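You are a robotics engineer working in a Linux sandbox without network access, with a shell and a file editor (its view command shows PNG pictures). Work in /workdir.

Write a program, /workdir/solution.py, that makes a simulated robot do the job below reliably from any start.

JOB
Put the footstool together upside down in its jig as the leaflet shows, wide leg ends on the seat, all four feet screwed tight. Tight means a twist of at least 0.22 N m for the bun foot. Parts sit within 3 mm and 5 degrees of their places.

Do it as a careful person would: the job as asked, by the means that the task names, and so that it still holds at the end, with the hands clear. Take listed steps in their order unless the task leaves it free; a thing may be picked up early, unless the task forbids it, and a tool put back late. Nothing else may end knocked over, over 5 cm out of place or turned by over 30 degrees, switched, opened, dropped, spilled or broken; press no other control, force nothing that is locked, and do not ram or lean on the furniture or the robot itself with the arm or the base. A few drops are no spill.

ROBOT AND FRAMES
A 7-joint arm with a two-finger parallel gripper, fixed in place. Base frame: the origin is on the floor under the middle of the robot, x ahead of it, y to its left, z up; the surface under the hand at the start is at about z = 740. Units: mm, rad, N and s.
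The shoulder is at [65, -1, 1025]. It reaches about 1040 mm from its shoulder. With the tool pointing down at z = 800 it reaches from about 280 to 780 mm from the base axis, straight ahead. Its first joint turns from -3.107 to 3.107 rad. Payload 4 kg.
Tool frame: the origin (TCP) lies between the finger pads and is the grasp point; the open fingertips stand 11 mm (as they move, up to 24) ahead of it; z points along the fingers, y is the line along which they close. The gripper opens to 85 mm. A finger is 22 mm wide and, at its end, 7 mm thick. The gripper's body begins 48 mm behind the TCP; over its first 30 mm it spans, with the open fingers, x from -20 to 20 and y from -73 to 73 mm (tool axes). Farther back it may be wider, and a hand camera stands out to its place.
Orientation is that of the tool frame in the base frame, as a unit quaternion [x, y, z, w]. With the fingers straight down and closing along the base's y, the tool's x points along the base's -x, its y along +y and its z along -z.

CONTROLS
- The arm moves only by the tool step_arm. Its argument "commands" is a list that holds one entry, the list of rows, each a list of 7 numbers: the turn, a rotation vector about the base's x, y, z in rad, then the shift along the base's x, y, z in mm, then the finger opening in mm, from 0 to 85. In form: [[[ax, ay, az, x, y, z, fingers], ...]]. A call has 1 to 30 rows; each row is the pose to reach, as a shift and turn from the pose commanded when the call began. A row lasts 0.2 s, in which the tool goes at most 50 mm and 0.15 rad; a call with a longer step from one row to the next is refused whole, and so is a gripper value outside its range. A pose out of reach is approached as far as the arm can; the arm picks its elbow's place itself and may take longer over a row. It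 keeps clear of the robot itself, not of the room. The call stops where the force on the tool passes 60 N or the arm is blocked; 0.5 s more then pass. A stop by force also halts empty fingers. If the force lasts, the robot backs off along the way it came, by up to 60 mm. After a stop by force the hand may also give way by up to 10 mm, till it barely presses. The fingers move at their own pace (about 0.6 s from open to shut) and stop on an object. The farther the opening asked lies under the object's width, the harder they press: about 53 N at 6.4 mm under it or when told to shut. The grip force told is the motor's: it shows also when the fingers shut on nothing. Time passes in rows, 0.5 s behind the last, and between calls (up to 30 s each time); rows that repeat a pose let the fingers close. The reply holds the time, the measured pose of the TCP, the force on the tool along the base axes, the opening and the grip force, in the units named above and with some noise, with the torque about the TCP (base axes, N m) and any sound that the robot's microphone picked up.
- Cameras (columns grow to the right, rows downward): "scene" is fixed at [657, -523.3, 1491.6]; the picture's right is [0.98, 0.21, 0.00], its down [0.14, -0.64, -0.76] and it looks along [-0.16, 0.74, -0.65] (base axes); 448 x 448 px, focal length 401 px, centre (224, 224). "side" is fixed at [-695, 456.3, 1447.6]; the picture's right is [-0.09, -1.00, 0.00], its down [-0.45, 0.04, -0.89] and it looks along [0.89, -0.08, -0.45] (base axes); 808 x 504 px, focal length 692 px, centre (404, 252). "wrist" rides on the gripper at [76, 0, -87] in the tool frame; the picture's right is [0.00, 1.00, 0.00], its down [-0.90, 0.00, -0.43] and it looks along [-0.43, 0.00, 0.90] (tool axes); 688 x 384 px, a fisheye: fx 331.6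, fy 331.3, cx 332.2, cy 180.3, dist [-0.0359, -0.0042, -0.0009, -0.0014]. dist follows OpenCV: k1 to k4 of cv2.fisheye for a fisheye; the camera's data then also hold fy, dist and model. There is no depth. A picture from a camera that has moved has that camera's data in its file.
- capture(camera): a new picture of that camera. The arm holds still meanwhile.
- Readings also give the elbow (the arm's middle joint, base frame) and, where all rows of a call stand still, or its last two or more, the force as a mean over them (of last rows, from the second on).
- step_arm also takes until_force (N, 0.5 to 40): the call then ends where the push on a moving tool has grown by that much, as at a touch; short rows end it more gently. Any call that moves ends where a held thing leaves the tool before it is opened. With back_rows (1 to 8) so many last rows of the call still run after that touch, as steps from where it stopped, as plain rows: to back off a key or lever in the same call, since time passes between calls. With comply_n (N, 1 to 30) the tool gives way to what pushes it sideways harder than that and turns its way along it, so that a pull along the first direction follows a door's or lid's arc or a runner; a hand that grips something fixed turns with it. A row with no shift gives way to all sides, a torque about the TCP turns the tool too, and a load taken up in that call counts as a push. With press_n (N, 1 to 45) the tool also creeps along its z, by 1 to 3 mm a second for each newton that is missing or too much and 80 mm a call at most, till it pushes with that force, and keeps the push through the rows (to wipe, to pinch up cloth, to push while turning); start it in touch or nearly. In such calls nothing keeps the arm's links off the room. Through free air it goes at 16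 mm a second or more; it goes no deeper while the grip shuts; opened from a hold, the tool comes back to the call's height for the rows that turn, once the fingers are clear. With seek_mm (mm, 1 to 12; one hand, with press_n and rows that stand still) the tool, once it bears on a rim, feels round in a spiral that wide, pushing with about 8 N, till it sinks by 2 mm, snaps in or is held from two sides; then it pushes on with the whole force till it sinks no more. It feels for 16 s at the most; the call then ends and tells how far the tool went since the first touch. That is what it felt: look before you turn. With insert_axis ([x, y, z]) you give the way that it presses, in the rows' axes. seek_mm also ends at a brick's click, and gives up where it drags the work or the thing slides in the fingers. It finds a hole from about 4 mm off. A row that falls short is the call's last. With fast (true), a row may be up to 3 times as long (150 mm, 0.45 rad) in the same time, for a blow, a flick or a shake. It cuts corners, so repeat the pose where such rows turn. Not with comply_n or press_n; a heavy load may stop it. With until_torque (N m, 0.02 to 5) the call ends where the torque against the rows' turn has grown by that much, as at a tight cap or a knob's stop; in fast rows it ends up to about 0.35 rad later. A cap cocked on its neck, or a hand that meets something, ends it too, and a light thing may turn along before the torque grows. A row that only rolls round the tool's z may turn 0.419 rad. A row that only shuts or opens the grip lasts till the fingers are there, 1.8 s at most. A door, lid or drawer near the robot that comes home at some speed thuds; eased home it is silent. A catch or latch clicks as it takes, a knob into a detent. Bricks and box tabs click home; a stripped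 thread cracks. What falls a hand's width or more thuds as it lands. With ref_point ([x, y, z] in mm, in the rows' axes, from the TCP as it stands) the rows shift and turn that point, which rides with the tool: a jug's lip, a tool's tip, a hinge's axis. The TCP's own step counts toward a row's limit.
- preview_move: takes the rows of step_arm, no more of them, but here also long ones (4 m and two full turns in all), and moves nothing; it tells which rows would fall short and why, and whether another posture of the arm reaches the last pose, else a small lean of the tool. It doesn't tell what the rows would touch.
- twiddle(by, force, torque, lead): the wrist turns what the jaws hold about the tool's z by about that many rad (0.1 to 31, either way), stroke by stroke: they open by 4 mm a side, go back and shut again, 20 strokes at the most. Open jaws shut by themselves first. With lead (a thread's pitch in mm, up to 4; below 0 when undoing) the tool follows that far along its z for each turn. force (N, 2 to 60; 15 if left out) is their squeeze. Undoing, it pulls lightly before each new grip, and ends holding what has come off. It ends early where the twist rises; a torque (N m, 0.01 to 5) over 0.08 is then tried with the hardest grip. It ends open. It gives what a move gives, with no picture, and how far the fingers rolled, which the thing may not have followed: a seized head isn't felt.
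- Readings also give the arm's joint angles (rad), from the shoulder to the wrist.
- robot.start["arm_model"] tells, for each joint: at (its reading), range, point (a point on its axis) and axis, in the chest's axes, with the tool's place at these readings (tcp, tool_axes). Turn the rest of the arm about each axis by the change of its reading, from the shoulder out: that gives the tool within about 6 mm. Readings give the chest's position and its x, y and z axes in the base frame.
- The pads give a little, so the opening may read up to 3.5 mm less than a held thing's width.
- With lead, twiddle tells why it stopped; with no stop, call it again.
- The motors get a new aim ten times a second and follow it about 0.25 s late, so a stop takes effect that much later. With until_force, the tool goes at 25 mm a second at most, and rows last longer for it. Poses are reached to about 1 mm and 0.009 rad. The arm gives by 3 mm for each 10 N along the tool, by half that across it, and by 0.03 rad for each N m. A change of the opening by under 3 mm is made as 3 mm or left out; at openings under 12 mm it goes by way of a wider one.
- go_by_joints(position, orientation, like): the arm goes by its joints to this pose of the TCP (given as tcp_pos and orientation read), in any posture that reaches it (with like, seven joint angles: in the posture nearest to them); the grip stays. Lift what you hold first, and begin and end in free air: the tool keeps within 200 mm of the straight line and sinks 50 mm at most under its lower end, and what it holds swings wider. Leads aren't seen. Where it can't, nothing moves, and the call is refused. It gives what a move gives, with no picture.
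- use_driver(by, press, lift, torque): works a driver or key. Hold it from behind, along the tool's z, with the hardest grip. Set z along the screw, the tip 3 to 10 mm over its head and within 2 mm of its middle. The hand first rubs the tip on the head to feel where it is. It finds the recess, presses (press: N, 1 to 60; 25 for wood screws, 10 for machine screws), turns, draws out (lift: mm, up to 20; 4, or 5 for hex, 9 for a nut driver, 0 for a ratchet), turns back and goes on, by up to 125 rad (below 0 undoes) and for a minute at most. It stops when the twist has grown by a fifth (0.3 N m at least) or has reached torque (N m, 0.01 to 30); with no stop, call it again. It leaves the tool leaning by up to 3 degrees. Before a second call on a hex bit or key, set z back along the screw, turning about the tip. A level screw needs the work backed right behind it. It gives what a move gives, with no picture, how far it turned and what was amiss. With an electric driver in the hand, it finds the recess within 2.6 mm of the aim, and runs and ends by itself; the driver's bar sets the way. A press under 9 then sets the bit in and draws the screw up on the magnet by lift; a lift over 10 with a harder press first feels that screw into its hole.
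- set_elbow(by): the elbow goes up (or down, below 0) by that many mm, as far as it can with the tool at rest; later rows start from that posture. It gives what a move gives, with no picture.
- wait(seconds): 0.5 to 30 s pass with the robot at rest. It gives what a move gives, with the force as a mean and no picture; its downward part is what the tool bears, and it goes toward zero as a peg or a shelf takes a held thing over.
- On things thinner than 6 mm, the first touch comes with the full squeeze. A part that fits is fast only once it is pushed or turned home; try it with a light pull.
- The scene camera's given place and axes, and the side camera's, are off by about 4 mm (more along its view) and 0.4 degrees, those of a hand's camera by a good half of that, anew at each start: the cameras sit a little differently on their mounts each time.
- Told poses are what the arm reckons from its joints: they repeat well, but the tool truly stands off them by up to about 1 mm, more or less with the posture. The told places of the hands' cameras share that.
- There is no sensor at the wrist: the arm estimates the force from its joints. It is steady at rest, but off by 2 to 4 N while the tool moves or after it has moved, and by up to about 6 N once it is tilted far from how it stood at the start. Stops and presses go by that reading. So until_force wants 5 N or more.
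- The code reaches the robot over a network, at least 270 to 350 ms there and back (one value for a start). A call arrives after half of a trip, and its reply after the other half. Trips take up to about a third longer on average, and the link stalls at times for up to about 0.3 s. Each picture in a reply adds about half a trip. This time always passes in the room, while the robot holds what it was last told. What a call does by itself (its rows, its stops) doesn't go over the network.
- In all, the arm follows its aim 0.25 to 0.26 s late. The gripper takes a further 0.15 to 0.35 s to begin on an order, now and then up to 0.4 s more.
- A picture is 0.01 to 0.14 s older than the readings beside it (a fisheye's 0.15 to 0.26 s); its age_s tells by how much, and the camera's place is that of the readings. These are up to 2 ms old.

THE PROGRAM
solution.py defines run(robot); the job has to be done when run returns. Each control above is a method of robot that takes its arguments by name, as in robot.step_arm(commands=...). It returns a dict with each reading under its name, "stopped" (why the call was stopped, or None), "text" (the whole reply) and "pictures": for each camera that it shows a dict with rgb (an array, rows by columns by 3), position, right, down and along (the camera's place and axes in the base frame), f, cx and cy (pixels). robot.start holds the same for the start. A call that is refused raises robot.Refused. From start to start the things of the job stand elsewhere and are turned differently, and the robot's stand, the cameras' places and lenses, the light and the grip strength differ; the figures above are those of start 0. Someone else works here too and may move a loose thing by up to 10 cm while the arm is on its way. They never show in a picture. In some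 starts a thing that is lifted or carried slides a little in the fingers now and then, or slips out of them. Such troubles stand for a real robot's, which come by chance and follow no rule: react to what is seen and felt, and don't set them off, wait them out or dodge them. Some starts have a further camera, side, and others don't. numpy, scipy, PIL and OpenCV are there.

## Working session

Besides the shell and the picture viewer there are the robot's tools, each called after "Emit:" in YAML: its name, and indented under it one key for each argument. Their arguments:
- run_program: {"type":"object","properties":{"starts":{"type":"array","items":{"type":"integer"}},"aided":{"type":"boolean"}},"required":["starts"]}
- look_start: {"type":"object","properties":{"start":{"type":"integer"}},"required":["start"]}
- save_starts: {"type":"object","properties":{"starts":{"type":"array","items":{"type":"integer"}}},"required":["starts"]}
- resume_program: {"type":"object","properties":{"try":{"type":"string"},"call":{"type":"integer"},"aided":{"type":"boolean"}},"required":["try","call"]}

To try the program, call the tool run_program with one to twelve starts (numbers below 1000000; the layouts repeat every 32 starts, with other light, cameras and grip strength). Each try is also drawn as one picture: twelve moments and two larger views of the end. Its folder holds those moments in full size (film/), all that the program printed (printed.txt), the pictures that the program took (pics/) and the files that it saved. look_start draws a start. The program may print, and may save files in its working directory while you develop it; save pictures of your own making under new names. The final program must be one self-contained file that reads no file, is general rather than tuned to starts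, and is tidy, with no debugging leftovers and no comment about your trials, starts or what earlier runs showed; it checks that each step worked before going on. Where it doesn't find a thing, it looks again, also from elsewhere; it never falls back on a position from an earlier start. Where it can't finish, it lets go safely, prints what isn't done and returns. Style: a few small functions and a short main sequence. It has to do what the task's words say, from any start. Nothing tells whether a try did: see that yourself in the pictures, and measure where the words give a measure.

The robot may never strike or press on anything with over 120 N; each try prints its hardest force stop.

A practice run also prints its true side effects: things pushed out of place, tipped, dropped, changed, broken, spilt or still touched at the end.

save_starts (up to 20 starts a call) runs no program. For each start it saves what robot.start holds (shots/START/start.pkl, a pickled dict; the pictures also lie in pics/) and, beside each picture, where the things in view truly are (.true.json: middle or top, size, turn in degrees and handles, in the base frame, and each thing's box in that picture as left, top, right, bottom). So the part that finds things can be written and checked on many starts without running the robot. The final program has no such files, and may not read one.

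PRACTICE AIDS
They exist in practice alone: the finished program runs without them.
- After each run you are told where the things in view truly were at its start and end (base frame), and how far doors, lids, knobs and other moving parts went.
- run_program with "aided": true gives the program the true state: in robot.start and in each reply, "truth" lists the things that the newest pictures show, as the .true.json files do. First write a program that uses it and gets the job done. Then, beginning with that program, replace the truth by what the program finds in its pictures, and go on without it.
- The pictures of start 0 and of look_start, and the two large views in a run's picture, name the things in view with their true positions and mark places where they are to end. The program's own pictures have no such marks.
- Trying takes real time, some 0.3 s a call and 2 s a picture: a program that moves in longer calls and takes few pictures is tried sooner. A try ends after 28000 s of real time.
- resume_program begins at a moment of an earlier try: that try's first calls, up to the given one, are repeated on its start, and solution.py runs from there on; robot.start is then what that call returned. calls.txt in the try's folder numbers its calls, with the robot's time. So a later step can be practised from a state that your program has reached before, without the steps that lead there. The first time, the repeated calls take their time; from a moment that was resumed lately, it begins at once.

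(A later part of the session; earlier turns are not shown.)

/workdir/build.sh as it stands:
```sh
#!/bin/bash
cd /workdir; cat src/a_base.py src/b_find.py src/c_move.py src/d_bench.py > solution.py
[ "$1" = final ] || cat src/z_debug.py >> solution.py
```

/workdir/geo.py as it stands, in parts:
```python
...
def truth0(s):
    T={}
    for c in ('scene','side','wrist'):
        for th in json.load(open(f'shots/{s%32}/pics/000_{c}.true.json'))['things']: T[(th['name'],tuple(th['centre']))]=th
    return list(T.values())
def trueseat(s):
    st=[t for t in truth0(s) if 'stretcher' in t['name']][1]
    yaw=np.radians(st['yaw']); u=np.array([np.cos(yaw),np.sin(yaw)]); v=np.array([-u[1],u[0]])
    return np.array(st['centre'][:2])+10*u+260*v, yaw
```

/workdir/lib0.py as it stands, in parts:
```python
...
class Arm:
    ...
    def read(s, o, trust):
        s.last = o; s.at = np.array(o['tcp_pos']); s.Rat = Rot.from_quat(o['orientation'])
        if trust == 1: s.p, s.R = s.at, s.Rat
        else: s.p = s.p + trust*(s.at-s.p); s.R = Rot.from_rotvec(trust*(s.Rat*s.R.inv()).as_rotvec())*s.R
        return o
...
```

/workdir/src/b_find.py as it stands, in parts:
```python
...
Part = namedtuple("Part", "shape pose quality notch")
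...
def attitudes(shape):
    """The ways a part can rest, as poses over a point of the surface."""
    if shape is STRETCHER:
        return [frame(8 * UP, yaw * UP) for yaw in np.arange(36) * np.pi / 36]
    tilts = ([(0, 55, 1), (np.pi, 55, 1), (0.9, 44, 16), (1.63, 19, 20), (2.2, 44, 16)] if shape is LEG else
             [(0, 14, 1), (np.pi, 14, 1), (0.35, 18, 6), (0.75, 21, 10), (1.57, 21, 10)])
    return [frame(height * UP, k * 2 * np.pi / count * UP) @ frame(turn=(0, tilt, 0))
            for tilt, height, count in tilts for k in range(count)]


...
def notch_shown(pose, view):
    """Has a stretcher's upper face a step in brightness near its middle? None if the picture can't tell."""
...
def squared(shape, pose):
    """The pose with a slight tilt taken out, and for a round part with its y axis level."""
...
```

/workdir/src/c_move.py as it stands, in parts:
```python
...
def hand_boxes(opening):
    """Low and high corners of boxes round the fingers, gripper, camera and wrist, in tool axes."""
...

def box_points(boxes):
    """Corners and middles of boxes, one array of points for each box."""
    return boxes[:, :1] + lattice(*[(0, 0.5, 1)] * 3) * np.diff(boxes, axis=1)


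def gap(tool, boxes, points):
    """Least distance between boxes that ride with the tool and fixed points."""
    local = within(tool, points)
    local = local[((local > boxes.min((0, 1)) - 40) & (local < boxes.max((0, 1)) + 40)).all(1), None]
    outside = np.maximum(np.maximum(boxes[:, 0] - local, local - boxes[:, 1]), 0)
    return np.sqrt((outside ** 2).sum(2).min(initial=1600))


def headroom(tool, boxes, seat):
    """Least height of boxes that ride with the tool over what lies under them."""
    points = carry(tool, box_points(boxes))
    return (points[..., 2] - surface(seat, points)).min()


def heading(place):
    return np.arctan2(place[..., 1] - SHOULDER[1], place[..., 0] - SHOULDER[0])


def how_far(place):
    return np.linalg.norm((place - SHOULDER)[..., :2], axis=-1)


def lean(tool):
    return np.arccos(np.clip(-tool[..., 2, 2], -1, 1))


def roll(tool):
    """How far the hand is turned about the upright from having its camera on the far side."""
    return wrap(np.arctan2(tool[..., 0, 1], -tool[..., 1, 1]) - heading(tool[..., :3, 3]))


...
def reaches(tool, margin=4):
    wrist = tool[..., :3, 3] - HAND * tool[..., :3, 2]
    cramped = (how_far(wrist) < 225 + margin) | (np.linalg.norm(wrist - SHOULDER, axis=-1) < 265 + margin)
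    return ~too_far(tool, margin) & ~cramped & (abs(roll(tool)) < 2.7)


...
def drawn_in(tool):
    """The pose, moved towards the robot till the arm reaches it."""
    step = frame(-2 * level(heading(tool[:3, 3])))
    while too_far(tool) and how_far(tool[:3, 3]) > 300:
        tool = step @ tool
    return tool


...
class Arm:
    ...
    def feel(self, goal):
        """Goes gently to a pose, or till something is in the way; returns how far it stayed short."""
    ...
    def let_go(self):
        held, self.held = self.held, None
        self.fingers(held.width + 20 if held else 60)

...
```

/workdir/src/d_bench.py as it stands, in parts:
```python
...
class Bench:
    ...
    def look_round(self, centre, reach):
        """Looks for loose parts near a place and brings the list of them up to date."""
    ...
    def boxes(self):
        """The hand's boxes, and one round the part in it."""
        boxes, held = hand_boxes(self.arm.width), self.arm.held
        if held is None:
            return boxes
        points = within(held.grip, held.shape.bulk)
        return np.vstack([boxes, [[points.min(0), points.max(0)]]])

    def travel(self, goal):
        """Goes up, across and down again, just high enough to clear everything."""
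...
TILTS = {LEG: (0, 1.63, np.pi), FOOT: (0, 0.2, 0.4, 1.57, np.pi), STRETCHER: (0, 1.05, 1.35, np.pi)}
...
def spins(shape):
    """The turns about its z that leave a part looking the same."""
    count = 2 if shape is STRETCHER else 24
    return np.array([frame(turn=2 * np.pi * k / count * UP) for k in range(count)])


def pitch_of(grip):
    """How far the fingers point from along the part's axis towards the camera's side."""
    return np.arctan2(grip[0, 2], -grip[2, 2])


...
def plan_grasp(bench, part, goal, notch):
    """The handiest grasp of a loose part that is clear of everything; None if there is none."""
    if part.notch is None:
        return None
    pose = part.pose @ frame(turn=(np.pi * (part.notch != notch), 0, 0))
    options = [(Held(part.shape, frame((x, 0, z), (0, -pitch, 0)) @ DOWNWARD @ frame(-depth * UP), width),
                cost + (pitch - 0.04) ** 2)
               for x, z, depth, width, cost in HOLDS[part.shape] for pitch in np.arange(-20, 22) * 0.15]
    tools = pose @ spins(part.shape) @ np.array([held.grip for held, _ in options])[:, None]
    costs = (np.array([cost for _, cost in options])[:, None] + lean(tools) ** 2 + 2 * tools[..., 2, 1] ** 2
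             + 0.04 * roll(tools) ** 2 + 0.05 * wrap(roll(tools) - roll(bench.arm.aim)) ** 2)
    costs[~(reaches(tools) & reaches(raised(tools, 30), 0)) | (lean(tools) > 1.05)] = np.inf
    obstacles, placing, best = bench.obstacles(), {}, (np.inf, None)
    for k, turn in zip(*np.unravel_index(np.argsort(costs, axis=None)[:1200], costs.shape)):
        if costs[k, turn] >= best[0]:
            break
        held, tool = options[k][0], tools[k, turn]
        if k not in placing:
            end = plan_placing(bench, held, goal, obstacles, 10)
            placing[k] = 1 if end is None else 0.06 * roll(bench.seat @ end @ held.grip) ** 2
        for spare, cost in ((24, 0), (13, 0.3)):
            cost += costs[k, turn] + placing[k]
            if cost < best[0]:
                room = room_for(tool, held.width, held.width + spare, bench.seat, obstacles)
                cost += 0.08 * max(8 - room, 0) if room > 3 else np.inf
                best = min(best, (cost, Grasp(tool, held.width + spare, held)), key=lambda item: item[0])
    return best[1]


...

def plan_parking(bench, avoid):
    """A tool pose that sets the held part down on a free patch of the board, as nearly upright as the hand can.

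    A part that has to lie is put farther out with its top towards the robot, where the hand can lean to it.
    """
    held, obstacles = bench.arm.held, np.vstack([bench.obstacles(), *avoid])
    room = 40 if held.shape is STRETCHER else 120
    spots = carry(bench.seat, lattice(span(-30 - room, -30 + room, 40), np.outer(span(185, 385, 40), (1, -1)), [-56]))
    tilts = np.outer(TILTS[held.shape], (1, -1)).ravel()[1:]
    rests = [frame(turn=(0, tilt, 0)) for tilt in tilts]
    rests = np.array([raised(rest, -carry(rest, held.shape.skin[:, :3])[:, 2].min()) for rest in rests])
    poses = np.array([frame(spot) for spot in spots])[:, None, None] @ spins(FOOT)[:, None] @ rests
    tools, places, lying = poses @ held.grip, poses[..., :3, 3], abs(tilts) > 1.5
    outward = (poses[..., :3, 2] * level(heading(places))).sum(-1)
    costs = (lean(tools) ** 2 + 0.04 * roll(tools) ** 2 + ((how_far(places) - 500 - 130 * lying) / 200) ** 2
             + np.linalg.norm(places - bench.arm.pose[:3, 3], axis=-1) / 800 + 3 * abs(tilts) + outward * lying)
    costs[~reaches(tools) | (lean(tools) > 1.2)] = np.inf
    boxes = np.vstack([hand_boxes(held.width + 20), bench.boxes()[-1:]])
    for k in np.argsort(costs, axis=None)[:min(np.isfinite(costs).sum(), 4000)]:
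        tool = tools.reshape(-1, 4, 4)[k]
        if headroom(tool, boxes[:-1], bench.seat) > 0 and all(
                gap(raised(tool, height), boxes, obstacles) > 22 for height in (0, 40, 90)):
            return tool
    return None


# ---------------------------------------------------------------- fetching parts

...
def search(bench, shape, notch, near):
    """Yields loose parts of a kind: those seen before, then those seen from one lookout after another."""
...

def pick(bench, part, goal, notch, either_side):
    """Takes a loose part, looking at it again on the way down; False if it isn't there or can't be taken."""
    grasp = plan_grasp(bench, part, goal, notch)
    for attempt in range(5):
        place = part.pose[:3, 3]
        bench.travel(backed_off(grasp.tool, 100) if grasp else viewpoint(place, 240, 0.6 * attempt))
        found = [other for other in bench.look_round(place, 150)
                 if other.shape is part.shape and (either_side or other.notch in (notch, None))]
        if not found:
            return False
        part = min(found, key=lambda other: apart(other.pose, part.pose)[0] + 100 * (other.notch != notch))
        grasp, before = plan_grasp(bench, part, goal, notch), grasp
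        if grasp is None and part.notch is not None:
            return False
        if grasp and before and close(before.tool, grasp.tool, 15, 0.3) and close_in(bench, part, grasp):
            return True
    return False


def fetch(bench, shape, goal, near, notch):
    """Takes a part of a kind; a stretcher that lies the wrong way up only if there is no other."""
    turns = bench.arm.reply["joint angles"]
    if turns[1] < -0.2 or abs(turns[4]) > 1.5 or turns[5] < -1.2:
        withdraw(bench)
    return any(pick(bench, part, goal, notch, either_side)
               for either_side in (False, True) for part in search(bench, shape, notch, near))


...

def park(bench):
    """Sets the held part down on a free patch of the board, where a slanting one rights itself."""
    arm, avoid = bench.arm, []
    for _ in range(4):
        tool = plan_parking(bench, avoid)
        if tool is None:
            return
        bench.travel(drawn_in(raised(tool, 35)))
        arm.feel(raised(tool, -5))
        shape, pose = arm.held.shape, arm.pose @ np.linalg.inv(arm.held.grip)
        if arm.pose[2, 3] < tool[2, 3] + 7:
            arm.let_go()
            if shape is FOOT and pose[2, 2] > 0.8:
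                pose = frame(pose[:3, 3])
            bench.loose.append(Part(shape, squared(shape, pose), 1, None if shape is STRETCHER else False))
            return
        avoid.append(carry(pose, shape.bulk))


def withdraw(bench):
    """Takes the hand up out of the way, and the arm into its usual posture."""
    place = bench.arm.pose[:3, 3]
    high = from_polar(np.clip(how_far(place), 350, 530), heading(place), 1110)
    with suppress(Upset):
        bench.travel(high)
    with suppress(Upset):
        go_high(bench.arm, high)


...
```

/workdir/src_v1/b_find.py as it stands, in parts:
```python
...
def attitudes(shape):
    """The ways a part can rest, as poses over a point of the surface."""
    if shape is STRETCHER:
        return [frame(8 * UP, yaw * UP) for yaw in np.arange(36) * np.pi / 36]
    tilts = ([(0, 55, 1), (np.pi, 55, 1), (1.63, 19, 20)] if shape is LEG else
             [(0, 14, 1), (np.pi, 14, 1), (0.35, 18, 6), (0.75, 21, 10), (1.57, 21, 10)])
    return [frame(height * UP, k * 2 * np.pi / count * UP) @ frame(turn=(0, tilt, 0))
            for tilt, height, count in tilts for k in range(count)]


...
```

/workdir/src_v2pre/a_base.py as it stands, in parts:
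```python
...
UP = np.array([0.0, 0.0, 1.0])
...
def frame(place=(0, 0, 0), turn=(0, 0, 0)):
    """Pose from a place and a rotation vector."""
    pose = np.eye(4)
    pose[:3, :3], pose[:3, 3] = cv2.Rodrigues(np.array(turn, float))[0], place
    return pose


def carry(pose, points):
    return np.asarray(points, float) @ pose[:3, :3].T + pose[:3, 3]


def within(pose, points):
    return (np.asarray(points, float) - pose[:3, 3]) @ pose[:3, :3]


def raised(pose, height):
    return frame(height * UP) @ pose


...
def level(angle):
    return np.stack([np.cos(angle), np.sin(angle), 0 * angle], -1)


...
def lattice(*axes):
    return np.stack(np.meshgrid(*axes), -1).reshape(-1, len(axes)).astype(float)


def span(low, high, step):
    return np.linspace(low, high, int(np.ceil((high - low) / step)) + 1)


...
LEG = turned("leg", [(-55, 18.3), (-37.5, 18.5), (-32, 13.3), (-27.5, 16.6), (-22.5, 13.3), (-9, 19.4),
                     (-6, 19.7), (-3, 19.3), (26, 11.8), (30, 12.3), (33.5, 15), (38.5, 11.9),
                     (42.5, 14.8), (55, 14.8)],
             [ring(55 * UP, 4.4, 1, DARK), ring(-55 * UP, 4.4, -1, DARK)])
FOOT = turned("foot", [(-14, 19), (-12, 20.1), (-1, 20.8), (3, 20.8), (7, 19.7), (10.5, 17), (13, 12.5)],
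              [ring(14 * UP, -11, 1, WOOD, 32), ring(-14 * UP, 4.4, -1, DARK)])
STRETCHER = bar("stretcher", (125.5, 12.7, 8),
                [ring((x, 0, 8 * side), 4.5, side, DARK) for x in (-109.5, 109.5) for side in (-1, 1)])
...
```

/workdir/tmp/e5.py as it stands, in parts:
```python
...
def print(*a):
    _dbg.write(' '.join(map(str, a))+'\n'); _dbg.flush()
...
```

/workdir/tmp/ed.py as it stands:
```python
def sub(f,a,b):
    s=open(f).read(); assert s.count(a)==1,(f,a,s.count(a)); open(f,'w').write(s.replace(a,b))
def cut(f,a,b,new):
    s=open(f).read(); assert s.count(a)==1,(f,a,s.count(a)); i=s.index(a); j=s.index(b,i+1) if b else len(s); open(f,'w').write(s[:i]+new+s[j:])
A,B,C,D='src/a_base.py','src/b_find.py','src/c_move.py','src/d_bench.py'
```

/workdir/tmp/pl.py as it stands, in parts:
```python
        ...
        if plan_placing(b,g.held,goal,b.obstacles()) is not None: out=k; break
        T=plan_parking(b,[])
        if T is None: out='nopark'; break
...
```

```bash
cd /workdir && export OMP_NUM_THREADS=1; timeout 330 python3 tmp/fake.py 4 flip v > tmp/o2.txt 2>&1; grep -v "pick.*False" tmp/o2.txt | sed -n 22,110p | cut -c1-170
```

```text
   [71] close_in [('leg', array([572., 183., 807.]), np.float64(1.0))] -> True 0.4s
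   [71] pick [('leg', array([572., 183., 807.]), np.float64(1.0))] -> True 1.1s
   [76] onto_rods [''] -> True 0.4s
   [79] slide_home [''] -> True 0.1s
   [81] plan_grasp [('stretcher', array([ 450., -275.,  760.]), np.float64(1.0))] -> None 0.0s
   [83] plan_grasp [('stretcher', array([ 451., -340.,  760.]), np.float64(1.0))] -> None 0.0s
   [87] plan_grasp [('stretcher', array([ 450., -275.,  760.]), np.float64(1.0))] -> lean 1.04 roll 0.81 pitch -2.10 z -15 open 50 0.1s
   [89] plan_grasp [('stretcher', array([ 450., -340.,  760.]), np.float64(1.0))] -> lean 1.04 roll 0.91 pitch -2.10 z -15 open 50 0.1s
   [93] plan_grasp [('stretcher', array([ 449., -275.,  760.]), np.float64(1.0))] -> lean 1.04 roll 0.79 pitch -2.10 z -15 open 50 0.1s
   [95] plan_grasp [('stretcher', array([ 449., -340.,  760.]), np.float64(1.0))] -> lean 1.04 roll 0.90 pitch -2.10 z -15 open 50 0.1s
   [99] plan_grasp [('stretcher', array([ 400., -274.,  759.]), np.float64(1.0))] -> None 0.0s
   [101] plan_grasp [('stretcher', array([ 449., -340.,  760.]), np.float64(1.0))] -> lean 1.04 roll 0.80 pitch -2.10 z -15 open 50 0.1s
   [105] plan_grasp [('stretcher', array([ 449., -275.,  760.]), np.float64(1.0))] -> lean 1.04 roll 0.83 pitch -2.10 z -15 open 50 0.1s
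   [107] plan_grasp [('stretcher', array([ 449., -340.,  760.]), np.float64(1.0))] -> lean 1.04 roll 0.84 pitch -2.10 z -15 open 50 0.1s
   [111] plan_grasp [('stretcher', array([ 451., -275.,  760.]), np.float64(1.0))] -> lean 1.04 roll 0.77 pitch -2.10 z -15 open 50 0.1s
   [113] plan_grasp [('stretcher', array([ 449., -334.,  770.]), np.float64(1.0))] -> lean 0.96 roll 0.62 pitch -2.10 z -9 open 50 0.1s
   [117] plan_grasp [('stretcher', array([ 449., -275.,  760.]), np.float64(1.0))] -> lean 1.04 roll 0.81 pitch -2.10 z -15 open 50 0.1s
   [119] plan_grasp [('stretcher', array([ 450., -341.,  760.]), np.float64(1.0))] -> lean 1.04 roll 0.77 pitch -2.10 z -15 open 50 0.1s
   [123] plan_grasp [('stretcher', array([ 450., -340.,  760.]), np.float64(1.0))] -> lean 1.04 roll 0.76 pitch -2.10 z -15 open 50 0.1s
   [137] plan_grasp [('stretcher', array([ 450., -275.,  760.]), np.float64(1.0))] -> lean 1.04 roll 0.80 pitch -2.10 z -15 open 50 0.1s
   [139] plan_grasp [('stretcher', array([ 450., -340.,  760.]), np.float64(1.0))] -> lean 1.04 roll 0.76 pitch -2.10 z -15 open 50 0.1s
   [143] plan_grasp [('stretcher', array([ 450., -275.,  760.]), np.float64(1.0))] -> lean 1.04 roll 0.81 pitch -2.10 z -15 open 50 0.1s
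   [145] plan_grasp [('stretcher', array([ 450., -340.,  760.]), np.float64(1.0))] -> lean 1.04 roll 0.76 pitch -2.10 z -15 open 50 0.1s
   [149] plan_grasp [('stretcher', array([ 451., -275.,  760.]), np.float64(1.0))] -> lean 1.04 roll 0.81 pitch -2.10 z -15 open 50 0.1s
   [151] plan_grasp [('stretcher', array([ 449., -340.,  760.]), np.float64(1.0))] -> lean 1.04 roll 0.81 pitch -2.10 z -15 open 50 0.1s
   [155] plan_grasp [('stretcher', array([ 450., -275.,  760.]), np.float64(1.0))] -> lean 1.04 roll 0.80 pitch -2.10 z -15 open 50 0.1s
   [157] plan_grasp [('stretcher', array([ 450., -340.,  760.]), np.float64(1.0))] -> lean 1.04 roll 0.91 pitch -2.10 z -15 open 50 0.1s
   [161] plan_grasp [('stretcher', array([ 451., -340.,  760.]), np.float64(1.0))] -> lean 0.74 roll 0.66 pitch 2.40 z -20 open 50 0.1s
   [163] plan_grasp [('stretcher', array([ 449., -275.,  760.]), np.float64(1.0))] -> lean 1.04 roll 0.83 pitch -2.10 z -15 open 50 0.1s
   [167] plan_grasp [('stretcher', array([ 451., -275.,  760.]), np.float64(1.0))] -> lean 1.04 roll 0.78 pitch -2.10 z -15 open 50 0.1s
   [169] plan_grasp [('stretcher', array([ 450., -340.,  760.]), np.float64(1.0))] -> lean 0.74 roll 0.69 pitch 2.40 z -20 open 50 0.1s
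   [173] plan_grasp [('stretcher', array([ 450., -276.,  760.]), np.float64(1.0))] -> lean 1.04 roll 0.80 pitch -2.10 z -15 open 50 0.1s
   [175] plan_grasp [('stretcher', array([ 450., -340.,  760.]), np.float64(1.0))] -> lean 0.74 roll 0.69 pitch 2.40 z -20 open 50 0.1s
   [179] plan_grasp [('stretcher', array([ 449., -340.,  760.]), np.float64(1.0))] -> lean 0.74 roll 0.68 pitch 2.40 z -20 open 50 0.1s
   [183] plan_grasp [('stretcher', array([ 452., -275.,  760.]), np.float64(1.0))] -> lean 1.04 roll 0.80 pitch -2.10 z -15 open 50 0.1s
   [185] plan_grasp [('stretcher', array([ 451., -275.,  760.]), np.float64(1.0))] -> lean 1.04 roll 0.80 pitch -2.10 z -15 open 50 0.1s
   [191] close_in [('stretcher', array([ 451., -275.,  760.]), np.float64(1.0))] -> True 0.6s
   [191] pick [('stretcher', array([ 452., -275.,  760.]), np.float64(1.0))] -> True 4.3s
   [195] park [] -> None 0.4s
   [195] plan_grasp [('stretcher', array([ 431., -385.,  861.]), np.float64(0.5))] -> None 0.0s
   [197] plan_grasp [('stretcher', array([ 471., -344.,  760.]), np.float64(1.0))] -> None 0.0s
   [199] plan_grasp [('stretcher', array([ 471., -345.,  760.]), np.float64(1.0))] -> lean 0.30 roll -1.53 pitch 0.30 z 22 open 50 0.2s
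   [201] plan_grasp [('stretcher', array([ 450., -340.,  760.]), np.float64(1.0))] -> lean 1.04 roll 0.81 pitch -2.10 z -15 open 50 0.1s
   [205] plan_grasp [('stretcher', array([ 450., -339.,  760.]), np.float64(1.0))] -> lean 1.04 roll 0.81 pitch -2.10 z -15 open 50 0.0s
   [207] plan_grasp [('stretcher', array([ 471., -345.,  760.]), np.float64(1.0))] -> lean 1.04 roll 1.66 pitch -2.10 z -15 open 50 0.1s
   [211] plan_grasp [('stretcher', array([ 450., -340.,  760.]), np.float64(1.0))] -> lean 1.04 roll 0.81 pitch -2.10 z -15 open 50 0.1s
   [213] plan_grasp [('stretcher', array([ 471., -344.,  760.]), np.float64(1.0))] -> lean 1.04 roll 1.66 pitch -2.10 z -15 open 50 0.1s
   [217] plan_grasp [('stretcher', array([ 450., -340.,  760.]), np.float64(1.0))] -> lean 1.04 roll 0.80 pitch -2.10 z -15 open 50 0.0s
   [219] plan_grasp [('stretcher', array([ 471., -344.,  760.]), np.float64(1.0))] -> lean 1.04 roll 1.66 pitch -2.10 z -15 open 50 0.1s
   [223] plan_grasp [('stretcher', array([ 449., -340.,  760.]), np.float64(1.0))] -> lean 1.04 roll 0.80 pitch -2.10 z -15 open 50 0.0s
   [227] plan_grasp [('stretcher', array([ 449., -340.,  760.]), np.float64(1.0))] -> lean 1.04 roll 0.84 pitch -2.10 z -15 open 50 0.0s
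   [229] plan_grasp [('stretcher', array([ 471., -345.,  760.]), np.float64(1.0))] -> lean 1.04 roll 1.66 pitch -2.10 z -15 open 50 0.1s
   [233] plan_grasp [('stretcher', array([ 450., -338.,  763.]), np.float64(0.99))] -> lean 0.92 roll 0.72 pitch -2.10 z -15 open 50 0.0s
   [235] plan_grasp [('stretcher', array([ 471., -344.,  760.]), np.float64(1.0))] -> lean 1.04 roll 1.32 pitch -2.10 z -15 open 50 0.2s
   [239] plan_grasp [('stretcher', array([ 450., -340.,  760.]), np.float64(1.0))] -> None 0.0s
   [241] plan_grasp [('stretcher', array([ 472., -344.,  760.]), np.float64(1.0))] -> lean 0.30 roll -1.53 pitch 0.30 z 22 open 50 0.1s
   [243] plan_grasp [('stretcher', array([ 471., -345.,  760.]), np.float64(1.0))] -> lean 1.04 roll -1.50 pitch -2.10 z -15 open 50 0.1s
   [259] plan_grasp [('stretcher', array([ 450., -340.,  760.]), np.float64(1.0))] -> None 0.0s
   [261] plan_grasp [('stretcher', array([ 471., -345.,  760.]), np.float64(1.0))] -> lean 0.30 roll -1.53 pitch 0.30 z 22 open 50 0.1s
   [263] plan_grasp [('stretcher', array([ 471., -345.,  760.]), np.float64(1.0))] -> lean 1.04 roll -1.49 pitch -2.10 z -15 open 50 0.1s
   [267] plan_grasp [('stretcher', array([ 450., -340.,  760.]), np.float64(1.0))] -> None 0.0s
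   [269] plan_grasp [('stretcher', array([ 471., -345.,  760.]), np.float64(1.0))] -> lean 0.30 roll -1.53 pitch 0.30 z 22 open 50 0.1s
   [271] plan_grasp [('stretcher', array([ 471., -344.,  760.]), np.float64(1.0))] -> lean 1.04 roll -1.50 pitch -2.10 z -15 open 50 0.2s
   [275] plan_grasp [('stretcher', array([ 449., -340.,  760.]), np.float64(1.0))] -> None 0.0s
   [277] plan_grasp [('stretcher', array([ 472., -344.,  760.]), np.float64(1.0))] -> lean 0.30 roll -1.53 pitch 0.30 z 22 open 50 0.1s
   [279] plan_grasp [('stretcher', array([ 471., -344.,  760.]), np.float64(1.0))] -> lean 1.04 roll -1.49 pitch -2.10 z -15 open 50 0.1s
   [283] plan_grasp [('stretcher', array([ 450., -340.,  760.]), np.float64(1.0))] -> None 0.0s
   [285] plan_grasp [('stretcher', array([ 472., -344.,  760.]), np.float64(1.0))] -> lean 0.30 roll -1.53 pitch 0.30 z 22 open 50 0.1s
   [287] plan_grasp [('stretcher', array([ 470., -345.,  760.]), np.float64(1.0))] -> lean 1.04 roll -1.50 pitch -2.10 z -15 open 50 0.1s
   [291] plan_grasp [('stretcher', array([ 451., -340.,  760.]), np.float64(1.0))] -> None 0.0s
   [293] plan_grasp [('stretcher', array([ 471., -344.,  760.]), np.float64(1.0))] -> lean 0.30 roll -1.53 pitch 0.30 z 22 open 50 0.1s
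   [295] plan_grasp [('stretcher', array([ 472., -345.,  760.]), np.float64(1.0))] -> lean 1.04 roll -1.50 pitch -2.10 z -15 open 50 0.1s
   [299] plan_grasp [('stretcher', array([ 450., -341.,  760.]), np.float64(1.0))] -> None 0.0s
   [301] plan_grasp [('stretcher', array([ 471., -345.,  760.]), np.float64(1.0))] -> lean 0.30 roll -1.53 pitch 0.30 z 22 open 50 0.1s
   [303] plan_grasp [('stretcher', array([ 472., -344.,  760.]), np.float64(1.0))] -> lean 1.04 roll -1.48 pitch -2.10 z -15 open 50 0.1s
   [307] plan_grasp [('stretcher', array([ 453., -340.,  760.]), np.float64(1.0))] -> None 0.0s
   [309] plan_grasp [('stretcher', array([ 472., -344.,  760.]), np.float64(1.0))] -> lean 0.30 roll -1.53 pitch 0.30 z 22 open 50 0.1s
   [311] plan_grasp [('stretcher', array([ 473., -344.,  760.]), np.float64(1.0))] -> lean 1.04 roll 1.67 pitch -2.10 z -15 open 50 0.1s
   [315] plan_grasp [('stretcher', array([ 450., -340.,  760.]), np.float64(1.0))] -> lean 1.04 roll 0.81 pitch -2.10 z -15 open 50 0.0s
   [317] plan_grasp [('stretcher', array([ 469., -347.,  760.]), np.float64(1.0))] -> lean 1.04 roll 1.67 pitch -2.10 z -15 open 50 0.1s
   [323] plan_grasp [('stretcher', array([ 451., -340.,  760.]), np.float64(1.0))] -> lean 1.04 roll 0.81 pitch -2.10 z -15 open 50 0.0s
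   [325] plan_grasp [('stretcher', array([ 448., -340.,  760.]), np.float64(1.0))] -> lean 1.04 roll 0.81 pitch -2.10 z -15 open 50 0.0s
   [331] close_in [('stretcher', array([ 448., -340.,  760.]), np.float64(1.0))] -> True 0.3s
   [331] pick [('stretcher', array([ 451., -340.,  760.]), np.float64(1.0))] -> True 2.3s
   [336] park [] -> None 0.3s
   [336] plan_grasp [('stretcher', array([ 391., -345.,  865.]), np.float64(0.5))] -> None 0.0s
   [340] plan_grasp [('stretcher', array([ 471., -345.,  760.]), np.float64(1.0))] -> lean 1.04 roll 1.61 pitch -2.10 z -15 open 50 0.1s
   [342] plan_grasp [('stretcher', array([ 471., -345.,  760.]), np.float64(1.0))] -> lean 0.00 roll 1.40 pitch 0.00 z 18 open 50 0.0s
   [344] plan_grasp [('stretcher', array([ 471., -345.,  760.]), np.float64(1.0))] -> lean 0.00 roll 1.40 pitch 0.00 z 18 open 50 0.0s
```

```bash
cd /workdir && export OMP_NUM_THREADS=1; python3 - <<'E'
exec(open('tmp/ed.py').read())
cut(D,'def plan_parking(bench, avoid):','# ---------------------------------------------------------------- fetching','''def tipped(shape, tilt):
    """A part's pose over the middle of its place on a surface, when it is tipped over its edge."""
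    skin = shape.skin[:, :3]
    pose = frame((np.sign(tilt) * skin[:, 0].max() * (1 - abs(np.cos(tilt))), 0, 0), (0, tilt, 0))
    return raised(pose, -carry(pose, skin)[:, 2].min())


def plan_parking(bench, avoid):
    """A tool pose that sets the held part down on a free patch of the board, and the pose it comes to rest in.

    The part is set as nearly upright as the hand can. One that has to lie is put farther out
    with its top towards the robot, where the hand can lean to it.
    """
    held, obstacles = bench.arm.held, np.vstack([bench.obstacles(), *avoid])
    room = 40 if held.shape is STRETCHER else 120
    spots = lattice(span(-30 - room, -30 + room, 40), np.outer(span(185, 385, 40), (1, -1)), [-56])
    patches = np.array([bench.seat @ frame(spot) @ spin for spot, spin in product(spots, spins(FOOT))])[:, None]
    tilts = np.outer(TILTS[held.shape], (1, -1)).ravel()[1:]
    poses, lying = patches @ np.array([tipped(held.shape, tilt) for tilt in tilts]), abs(tilts) > 1.5
    rests = np.where(lying[:, None, None], poses, patches @ tipped(held.shape, 0))
    tools, places = poses @ held.grip, poses[..., :3, 3]
    outward = (poses[..., :3, 2] * level(heading(places))).sum(-1)
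    costs = (lean(tools) ** 2 + 0.04 * roll(tools) ** 2 + ((how_far(places) - 500 - 130 * lying) / 200) ** 2
             + np.linalg.norm(places - bench.arm.pose[:3, 3], axis=-1) / 800 + 3 * abs(tilts) + outward * lying)
    costs[~reaches(tools) | (lean(tools) > 1.2)] = np.inf
    hand, body = hand_boxes(held.width + 20), box_round(held.shape.bulk)
    for k in cheapest(costs, 4000):
        if gap(rests[k], body, obstacles) > 22 and headroom(tools[k], hand, bench.seat) > 0 and all(
                gap(raised(tools[k], height), hand, obstacles) > 22 for height in (0, 40, 90)):
            return tools[k], rests[k]
    return None, None


''')
sub(D,"    for k, turn in zip(*np.unravel_index(np.argsort(costs, axis=None)[:1200], costs.shape)):","    for k, turn in cheapest(costs, 1200):")
sub(D,'''def pitch_of(grip):''','''def cheapest(costs, count):
    """Indices of the lowest finite costs, in rising order."""
    order = np.argsort(costs, axis=None)[:min(np.isfinite(costs).sum(), count)]
    return zip(*np.unravel_index(order, costs.shape))


def pitch_of(grip):''')
sub(D,'''        if held is None:
            return boxes
        points = within(held.grip, held.shape.bulk)
        return np.vstack([boxes, [[points.min(0), points.max(0)]]])
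''','''        return np.vstack([boxes, box_round(within(held.grip, held.shape.bulk))]) if held else boxes
''')
sub(C,'''def box_points(boxes):''','''def box_round(points):
    return np.array([[points.min(0), points.max(0)]])


def box_points(boxes):''')
cut(D,'def park(bench):','def withdraw','''def park(bench):
    """Sets the held part down on a free patch of the board."""
    arm, shape, avoid = bench.arm, bench.arm.held.shape, []
    for _ in range(4):
        tool, rest = plan_parking(bench, avoid)
        if tool is None:
            return
        bench.travel(drawn_in(raised(tool, 35)))
        arm.feel(raised(tool, -5))
        if arm.pose[2, 3] < tool[2, 3] + 7:
            arm.let_go()
            bench.loose.append(Part(shape, squared(shape, rest), 1, None if shape is STRETCHER else False))
            return
        avoid.append(carry(rest, shape.bulk))


''')
sub(D,'''    return any(pick(bench, part, goal, notch, either_side)
               for either_side in (False, True) for part in search(bench, shape, notch, near))
''','''    return any(pick(bench, part, goal, notch, sides) for sides in ((notch, None), (notch, None, not notch))
               for part in search(bench, shape, notch, near) if part.notch in sides)
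''')
sub(D,"def pick(bench, part, goal, notch, either_side):","def pick(bench, part, goal, notch, sides):")
sub(D,'''        found = [other for other in bench.look_round(place, 150)
                 if other.shape is part.shape and (either_side or other.notch in (notch, None))]
''','''        found = [other for other in bench.look_round(place, 150) if other.shape is part.shape and other.notch in sides]
''')
sub('tmp/pl.py',"T=plan_parking(b,[])","T,_=plan_parking(b,[])")
E
./build.sh final; (python3 tmp/pl.py ly 0 200; python3 tmp/pl.py lu 0 60; python3 tmp/pl.py su 0 100) > tmp/o1.txt 2>&1 & (python3 tmp/pl.py fs 0 200; python3 tmp/pl.py fu 0 60; python3 tmp/pl.py s0 0 100) > tmp/o2.txt 2>&1; wait; cut -c1-330 tmp/o1.txt tmp/o2.txt;  (timeout 400 python3 tmp/fake.py 4 flip v > tmp/o1.txt 2>&1 &  timeout 400 python3 tmp/fake.py 5 flip v > tmp/o2.txt 2>&1; wait); tail -n2 tmp/o1.txt tmp/o2.txt | cut -c1-400
```

```text
22 14 194 -0.9 3 G(r547 p1.05 l0.58 ro-1.0 x-9 z-41) P([  1. 249.] up-0.06 l0.58 ro-2.6) G(r614 p0.90 l0.73 ro-2.6 x-8 z-40) P([  5. 327.] up-0.06 l0.73 ro-2.4) G(r586 p1.05 l0.58 ro-2.3 x-11 z51) P([-70. 265.] up1.00 l1.05 ro-0.3) G(r527 p0.00 l0.00 ro-0.3 x0 z49)
ly {1: 136, 2: 63, 3: 1} 28
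12 15 326 1.3 3 G(r612 p2.10 l1.04 ro1.6 x-9 z-51) P([  1. 249.] up-0.06 l0.47 ro-2.4) G(r605 p0.90 l0.73 ro-2.3 x-8 z-40) P([ -8. 390.] up-0.06 l0.73 ro2.5) G(r573 p0.90 l0.73 ro2.4 x-10 z53) P([-110.  385.] up1.00 l0.90 ro-0.2) G(r519 p0.15 l0.15 ro-0.3 x-1 z49)
10 83 156 1.0 3 G(r579 p2.10 l1.04 ro1.3 x-9 z-51) P([  1. 249.] up-0.06 l0.47 ro-2.6) G(r571 p0.90 l0.73 ro-2.6 x-8 z-40) P([ 71. 265.] up-0.06 l0.73 ro2.7) G(r560 p0.90 l0.73 ro2.6 x-10 z53) P([-30. 265.] up1.00 l0.90 ro0.2) G(r519 p0.00 l0.00 ro0.0 x0 z49)
26 4 148 -2.9 3 G(r503 p2.10 l1.04 ro1.0 x-9 z-51) P([  1. 249.] up-0.06 l0.47 ro-2.6) G(r571 p0.90 l0.73 ro-2.6 x-8 z-40) P([ 71. 265.] up-0.06 l0.73 ro2.7) G(r560 p0.90 l0.73 ro2.6 x-10 z53) P([-30. 265.] up1.00 l0.90 ro0.2) G(r519 p0.00 l0.00 ro0.0 x0 z49)
7 110 292 0.5 3 G(r675 p2.10 l1.04 ro-1.8 x-9 z-51) P([  1. 249.] up-0.06 l0.47 ro-2.5) G(r592 p0.90 l0.73 ro-2.5 x-8 z-40) P([ 72. 270.] up-0.06 l0.73 ro2.5) G(r592 p0.90 l0.73 ro2.4 x-10 z53) P([-30. 265.] up1.00 l0.90 ro0.1) G(r538 p0.00 l0.00 ro0.0 x0 z49)
26 108 240 2.3 3 G(r629 p2.10 l1.04 ro1.6 x-9 z-51) P([  1. 249.] up-0.06 l0.47 ro-2.6) G(r571 p0.90 l0.73 ro-2.6 x-8 z-40) P([ 71. 265.] up-0.06 l0.73 ro2.7) G(r560 p0.90 l0.73 ro2.6 x-10 z53) P([-30. 265.] up1.00 l0.90 ro0.2) G(r519 p0.00 l0.00 ro0.0 x0 z49)
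7 74 179 1.5 3 G(r609 p2.10 l1.04 ro1.6 x-9 z-51) P([  1. 249.] up-0.06 l0.47 ro-2.5) G(r592 p0.90 l0.73 ro-2.5 x-8 z-40) P([ 72. 270.] up-0.06 l0.73 ro2.5) G(r592 p0.90 l0.73 ro2.4 x-10 z53) P([-30. 265.] up1.00 l0.90 ro0.1) G(r538 p0.00 l0.00 ro0.0 x0 z49)
29 109 160 2.3 3 G(r674 p2.10 l1.04 ro1.8 x-9 z-51) P([  1. 249.] up-0.06 l0.47 ro-2.4) G(r605 p0.90 l0.73 ro-2.3 x-8 z-40) P([ -8. 390.] up-0.06 l0.73 ro2.5) G(r573 p0.90 l0.73 ro2.4 x-10 z53) P([-110.  385.] up1.00 l0.90 ro-0.2) G(r519 p0.15 l0.15 ro-0.3 x-1 z49)
7 94 347 -1.8 3 G(r683 p2.10 l1.04 ro-1.8 x-9 z-51) P([  1. 249.] up-0.06 l0.47 ro-2.5) G(r592 p0.90 l0.73 ro-2.5 x-8 z-40) P([ 72. 270.] up-0.06 l0.73 ro2.5) G(r592 p0.90 l0.73 ro2.4 x-10 z53) P([-30. 265.] up1.00 l0.90 ro0.1) G(r538 p0.00 l0.00 ro0.0 x0 z49)
21 -31 184 -3.1 3 G(r513 p2.10 l1.04 ro1.0 x-9 z-51) P([  1. 249.] up-0.06 l0.47 ro-2.5) G(r592 p0.90 l0.73 ro-2.5 x-8 z-40) P([ 72. 270.] up-0.06 l0.73 ro2.5) G(r592 p0.90 l0.73 ro2.4 x-10 z53) P([-30. 265.] up1.00 l0.90 ro0.1) G(r538 p0.00 l0.00 ro0.0 x0 z49)
lu {2: 51, 3: 9} 11
su {1: 100} 16
fs {1: 191, 2: 9} 16
fu {2: 60} 10
s0 {0: 100} 7
==> tmp/o1.txt <==
The footstool is assembled and its feet are tight.
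   sim 621 calls 303 real 84 warn [(53, 'held touches jig')] fails {'plan_grasp': 4, 'pick': 3} parks 1 z [863, 863, 863, 863, 926, 926, 948, 948, 948, 948] [True, False]

==> tmp/o2.txt <==
The footstool is assembled and its feet are tight.
   sim 694 calls 360 real 109 warn [] fails {'plan_grasp': 3, 'pick': 1} parks 2 z [863, 863, 863, 863, 926, 926, 948, 948, 948, 948] [True, False]
```

```bash
cd /workdir && sed -n 1,24p tmp/o1.txt | cut -c1-170; python3 - <<'E'
exec(open('tmp/vlib.py').read())
c,yaw=trueseat(4); S=frame([*c,808],yaw*UP)
for t in truth0(4):
    if ' leg' in t['name']: print(within(S,t['centre']).round(),t['tilt'])
E
```

```text
== layout 4
   [15] plan_grasp [('leg', array([345., 202., 807.]), np.float64(1.0))] -> lean 0.00 roll -0.00 pitch 0.00 z 49 open 54 0.0s
   [17] plan_grasp [('leg', array([345., 202., 807.]), np.float64(1.0))] -> lean 0.00 roll 0.00 pitch 0.00 z 49 open 54 0.0s
   [23] close_in [('leg', array([345., 202., 807.]), np.float64(1.0))] -> True 0.4s
   [23] pick [('leg', array([345., 202., 807.]), np.float64(1.0))] -> True 1.5s
   [28] onto_rods [''] -> True 0.5s
   [31] slide_home [''] -> True 0.1s
   [31] plan_grasp [('leg', array([418., 213., 807.]), np.float64(1.0))] -> lean 0.00 roll 0.00 pitch 0.00 z 49 open 54 0.0s
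   [33] plan_grasp [('leg', array([418., 213., 807.]), np.float64(1.0))] -> lean 0.00 roll 0.00 pitch 0.00 z 49 open 54 0.0s
   [39] close_in [('leg', array([418., 213., 807.]), np.float64(1.0))] -> True 0.4s
   [39] pick [('leg', array([418., 213., 807.]), np.float64(1.0))] -> True 1.7s
   [44] onto_rods [''] -> True 0.4s
   [47] slide_home [''] -> True 0.1s
   [47] plan_grasp [('leg', array([510., 240., 807.]), np.float64(1.0))] -> lean 0.00 roll 0.00 pitch 0.00 z 49 open 54 0.0s
   [49] plan_grasp [('leg', array([510., 240., 807.]), np.float64(1.0))] -> lean 0.00 roll 0.00 pitch 0.00 z 49 open 54 0.0s
   [55] close_in [('leg', array([510., 240., 807.]), np.float64(1.0))] -> True 0.4s
   [55] pick [('leg', array([510., 240., 807.]), np.float64(1.0))] -> True 1.7s
   [60] onto_rods [''] -> True 0.4s
   [63] slide_home [''] -> True 0.1s
   [63] plan_grasp [('leg', array([572., 183., 807.]), np.float64(1.0))] -> lean 0.00 roll 0.00 pitch 0.00 z 49 open 54 0.0s
   [65] plan_grasp [('leg', array([572., 183., 807.]), np.float64(1.0))] -> lean 0.00 roll 0.00 pitch 0.00 z 49 open 54 0.0s
   [71] close_in [('leg', array([572., 183., 807.]), np.float64(1.0))] -> True 0.4s
   [71] pick [('leg', array([572., 183., 807.]), np.float64(1.0))] -> True 1.0s
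   [76] onto_rods [''] -> True 0.4s
[-42. 293.  -1.] 0
[112. 263.  -1.] 0
[-115.  282.   -1.] 0
[ 50. 320.  -1.] 0
```

```bash
cd /workdir && export OMP_NUM_THREADS=1; python3 - <<'E'
exec(open('tmp/ed.py').read())
sub(B,"[(0, 55, 1), (np.pi, 55, 1), (0.9, 44, 16), (1.63, 19, 20), (2.2, 44, 16)] if shape is LEG else","[(0, 55, 1), (np.pi, 55, 1), (1.63, 19, 20)] if shape is LEG else")
E
./build.sh final; awk 'length>115{print FILENAME": "FNR": "length}' src/[a-d]*.py; cat tmp/v3.py; cat tmp/dlib.py
```

```text
src/b_find.py: 142: 123
src/c_move.py: 19: 117
src/c_move.py: 214: 120
src/c_move.py: 219: 116
src/d_bench.py: 44: 123
src/d_bench.py: 315: 119
src/d_bench.py: 344: 126
src/d_bench.py: 346: 117
src/d_bench.py: 408: 123
src/d_bench.py: 436: 117
src/d_bench.py: 560: 122
exec(open('tmp/dlib.py').read())
for r in sys.argv[1:]:
    R=Run(r); seen=set(); tot=np.zeros(3,int); T0=time.time(); cnt=0
    for n in R.finds:
        v=mk(R.L,n,R.mount,R.white)
        if v.eye[2,3]<1080: continue
        T=R.truth(n); key=(tuple(np.round(v.eye[:3,3]/30)),tuple(np.round(sum(c for _,c,_,_ in T)/20)) if T else ())
        if key in seen: continue
        seen.add(key); v=R.view(n); C=R.centre(v); P=find_parts(v,R.seat,C,330,[]); cnt+=1; msg=[]
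        for s,c,t,y in T:
            ok=any(p.shape is s and np.linalg.norm(p.pose[:3,3]-c)<10 and abs(np.degrees(np.arccos(np.clip(p.pose[2,2],-1,1)))-t)%180<15 for p in P) or s is STRETCHER and any(p.shape is s and np.linalg.norm(p.pose[:3,3]-c)<10 for p in P)
            due=np.linalg.norm((c-C)[:2])<300 and unit(v.eye[:3,3]-c)[2]>.68 and not sample(v.hidden,v.project(carry(frame(c),lattice([-18,18],[-18,18],[0])))[None],1).any()
            if due: tot[0]+=1; tot[1]+=not ok
            if due and not ok: msg.append(f'MISS {s.name}{within(R.seat,c).round()} t{t}')
        for p in P:
            if not any(p.shape is s and np.linalg.norm(p.pose[:3,3]-c)<15 for s,c,t,y in T): tot[2]+=1; msg.append(f'FALSE {p.shape.name}{within(R.seat,p.pose[:3,3]).round()} up{p.pose[2,2]:.2f} q{p.quality:.2f}')
            elif p.shape is STRETCHER:
                t=min(T,key=lambda x:np.linalg.norm(p.pose[:3,3]-x[1]))[2]
                if (t<90)!=p.notch: msg.append(f'NOTCH t{t} {notch_shown(p.pose,v):.2f}')
        if msg: print(r[9:],n,'; '.join(msg),flush=True)
    print('==',r,'views',cnt,'due/miss/false',tot,f'{(time.time()-T0)/cnt:.1f}s')
exec(open('tmp/vlib.py').read())
import re
RODS=lattice((ROD,-ROD),(-ROD,ROD))
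GOALS=[(LEG,frame((*r,55))) for r in RODS]+[(STRETCHER,frame(118*UP,a*UP)) for a in (-np.pi/4,np.pi/4)]+[(FOOT,frame((*r,145))) for r in RODS]
class Run:
    def __init__(s,r):
        s.r=r; s.L=L=readlog(f'runs/{r}/log.pkl'); c,yaw=trueseat(int(r.split('start')[1])%32); g=frame([*c,808],yaw*UP)
        s.lines=open(f'runs/{r}/dbg.txt').read().split('\n'); n0=int([l for l in s.lines if 'find_seat' in l][0][1:].split()[0])
        V=[mk(L,i) for i in range(n0+1) if L[i][0]=='capture' and 'wrist' in L[i][2]['pictures']]
        s.seat,_,s.mount=fit(SEAT,g,V,(10,10,0,0,0,.1,3,3,4,.005,.005,.005))
        px=np.vstack([sample(v.rgb,v.project(carry(s.seat,lattice(span(-60,60,10),span(-60,60,10),[0])))[None])[0] for v in V])+1
        s.white=np.median(px/px.mean(1,keepdims=True),0)
        s.inst=[(int(l[1:].split()[0]),'True' in l) for l in s.lines if '] install ' in l]
        s.finds=[int(l[1:].split()[0]) for l in s.lines if '] find_parts' in l]
    def placed(s,n): return [g for g,(k,ok) in zip(GOALS,s.inst) if k<=n and ok]
    def view(s,n):
        v=mk(s.L,n,s.mount,s.white)
        for sh,g in s.placed(n): v.hide(carry(s.seat@g,sh.bulk))
        return v
    def truth(s,n):
        out=[]
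        for t in s.L[n][2].get('truth',[]):
            sh=LEG if ' leg' in t['name'] else FOOT if 'bun' in t['name'] else STRETCHER if 'stretcher' in t['name'] else None
            if sh and not any(sh is a and np.linalg.norm((s.seat@g)[:3,3]-t['centre'])<8 for a,g in s.placed(n)): out.append((sh,np.array(t['centre']),t['tilt'],t['yaw']))
        return out
    def centre(s,v):
        tool=v.tool; d=tool[:3,:3]@[-np.sin(.3),0,np.cos(.3)]; e=v.eye[:3,3]; return e+d*(752-e[2])/d[2]
```

```bash
cd /workdir && export OMP_NUM_THREADS=1; python3 - <<'E'
exec(open('tmp/ed.py').read())
sub('tmp/v3.py',"if (t<90)!=p.notch: msg.append(f'NOTCH t{t} {notch_shown(p.pose,v):.2f}')","if p.notch is not None and (t<90)!=p.notch: msg.append(f'NOTCH t{t}')")
E
(timeout 550 python3 tmp/v3.py 012_start17 012_start3 012_start11 > tmp/o1.txt 2>&1 & timeout 550 python3 tmp/v3.py 012_start5 012_start8 012_start15 > tmp/o2.txt 2>&1; wait); cut -c1-220 tmp/o1.txt tmp/o2.txt
```

```text
17 225 MISS leg[-80. -79. 164.] t4; FALSE leg[ -76. -249.  -34.] up-0.14 q0.59; FALSE foot[-112. -189.  -33.] up0.28 q0.56
17 321 FALSE foot[ 75. -75.  21.] up-0.14 q0.70
17 388 MISS leg[-75. -81.  55.] t2
17 615 MISS leg[-75. -78.  55.] t0
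17 621 MISS leg[-75. -78. 165.] t0; MISS leg[-75. -78.  55.] t0
== 012_start17 views 14 due/miss/false [35  5  3] 3.6s
3 413 MISS foot[  9. 278. -35.] t90
== 012_start3 views 23 due/miss/false [31  1  0] 2.1s
11 269 MISS stretcher[31. 34.  8.] t180
11 285 FALSE leg[ -49. -413.    1.] up0.99 q0.83
11 289 FALSE foot[-39. 110.  23.] up0.72 q0.63
11 410 MISS foot[  37. -131.  -35.] t90
11 416 MISS foot[  37. -131.  -35.] t90
11 456 MISS foot[ -49. -234.  -35.] t90
11 458 MISS foot[ -49. -234.  -35.] t90
11 464 MISS foot[  37. -131.  -35.] t90
11 535 MISS foot[  37. -131.  -35.] t90
== 012_start11 views 43 due/miss/false [79  7  2] 2.9s
5 105 MISS leg[ 30. 255. -20.] t71; FALSE leg[ 29. 266. -36.] up0.28 q0.66
5 271 MISS stretcher[  -4. -114.   48.] t128
5 283 MISS stretcher[  -4. -114.   48.] t128
== 012_start5 views 31 due/miss/false [35  3  1] 2.1s
8 33 MISS leg[ 70. 173. -37.] t94
8 68 MISS leg[193. 221. -17.] t48; FALSE leg[199. 232. -43.] up0.27 q0.63
8 127 MISS leg[193. 221. -17.] t48
8 164 MISS leg[190. 186. -17.] t48; FALSE leg[197. 195. -41.] up0.15 q0.68
8 168 FALSE leg[ -78. -252.  -34.] up-0.14 q0.62
8 171 MISS leg[190. 186. -17.] t48; FALSE leg[193. 198. -41.] up-0.06 q0.58
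8 177 MISS leg[190. 186. -17.] t48
8 251 FALSE leg[ -79. -251.  -35.] up-0.12 q0.64
8 265 FALSE stretcher[-89. -22.   8.] up1.00 q0.56
8 288 FALSE leg[  42. -257.  -30.] up-0.21 q0.64
8 366 FALSE leg[-52. -24.  26.] up-0.22 q0.57
8 368 FALSE foot[-93.  -6.  23.] up0.77 q0.61
8 371 MISS stretcher[ -0. -73.   8.] t0
8 401 FALSE leg[105.  12.  18.] up-0.23 q0.78
== 012_start8 views 62 due/miss/false [93  7 10] 2.1s
15 313 MISS stretcher[  -9. -260.  -48.] t180
15 319 MISS stretcher[  -9. -260.  -48.] t180; FALSE stretcher[ -32. -259.  -48.] up1.00 q0.89
15 333 FALSE stretcher[  -6. -161.  -51.] up0.29 q0.63; FALSE foot[-179. -284.  -26.] up0.91 q0.61
15 337 MISS stretcher[  29. -157.  -48.] t0; FALSE stretcher[  79. -154.  -42.] up0.28 q0.65
15 360 FALSE foot[ -75. -157.  -35.] up0.05 q0.60
15 391 FALSE foot[ 79. -75.  22.] up0.16 q0.74
15 397 FALSE foot[-80. -78.  15.] up-0.99 q0.68
15 425 MISS stretcher[  29. -157.  -48.] t0
15 432 MISS stretcher[  29. -157.  -48.] t0
15 436 FALSE foot[ 135. -165.  -32.] up0.61 q0.63
15 442 FALSE foot[ 108. -212.  -34.] up0.21 q0.64
15 449 MISS stretcher[  29. -157.  -48.] t0; MISS stretcher[  -1. -198.  -48.] t0; FALSE leg[  64. -195.  -34.] up-0.13 q0.55
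15 451 MISS stretcher[  29. -157.  -48.] t0
15 469 FALSE leg[ -22. -195.  -36.] up0.01 q0.68; FALSE foot[ -76. -157.  -35.] up0.05 q0.57
== 012_start15 views 53 due/miss/false [92  8 12] 2.3s
```

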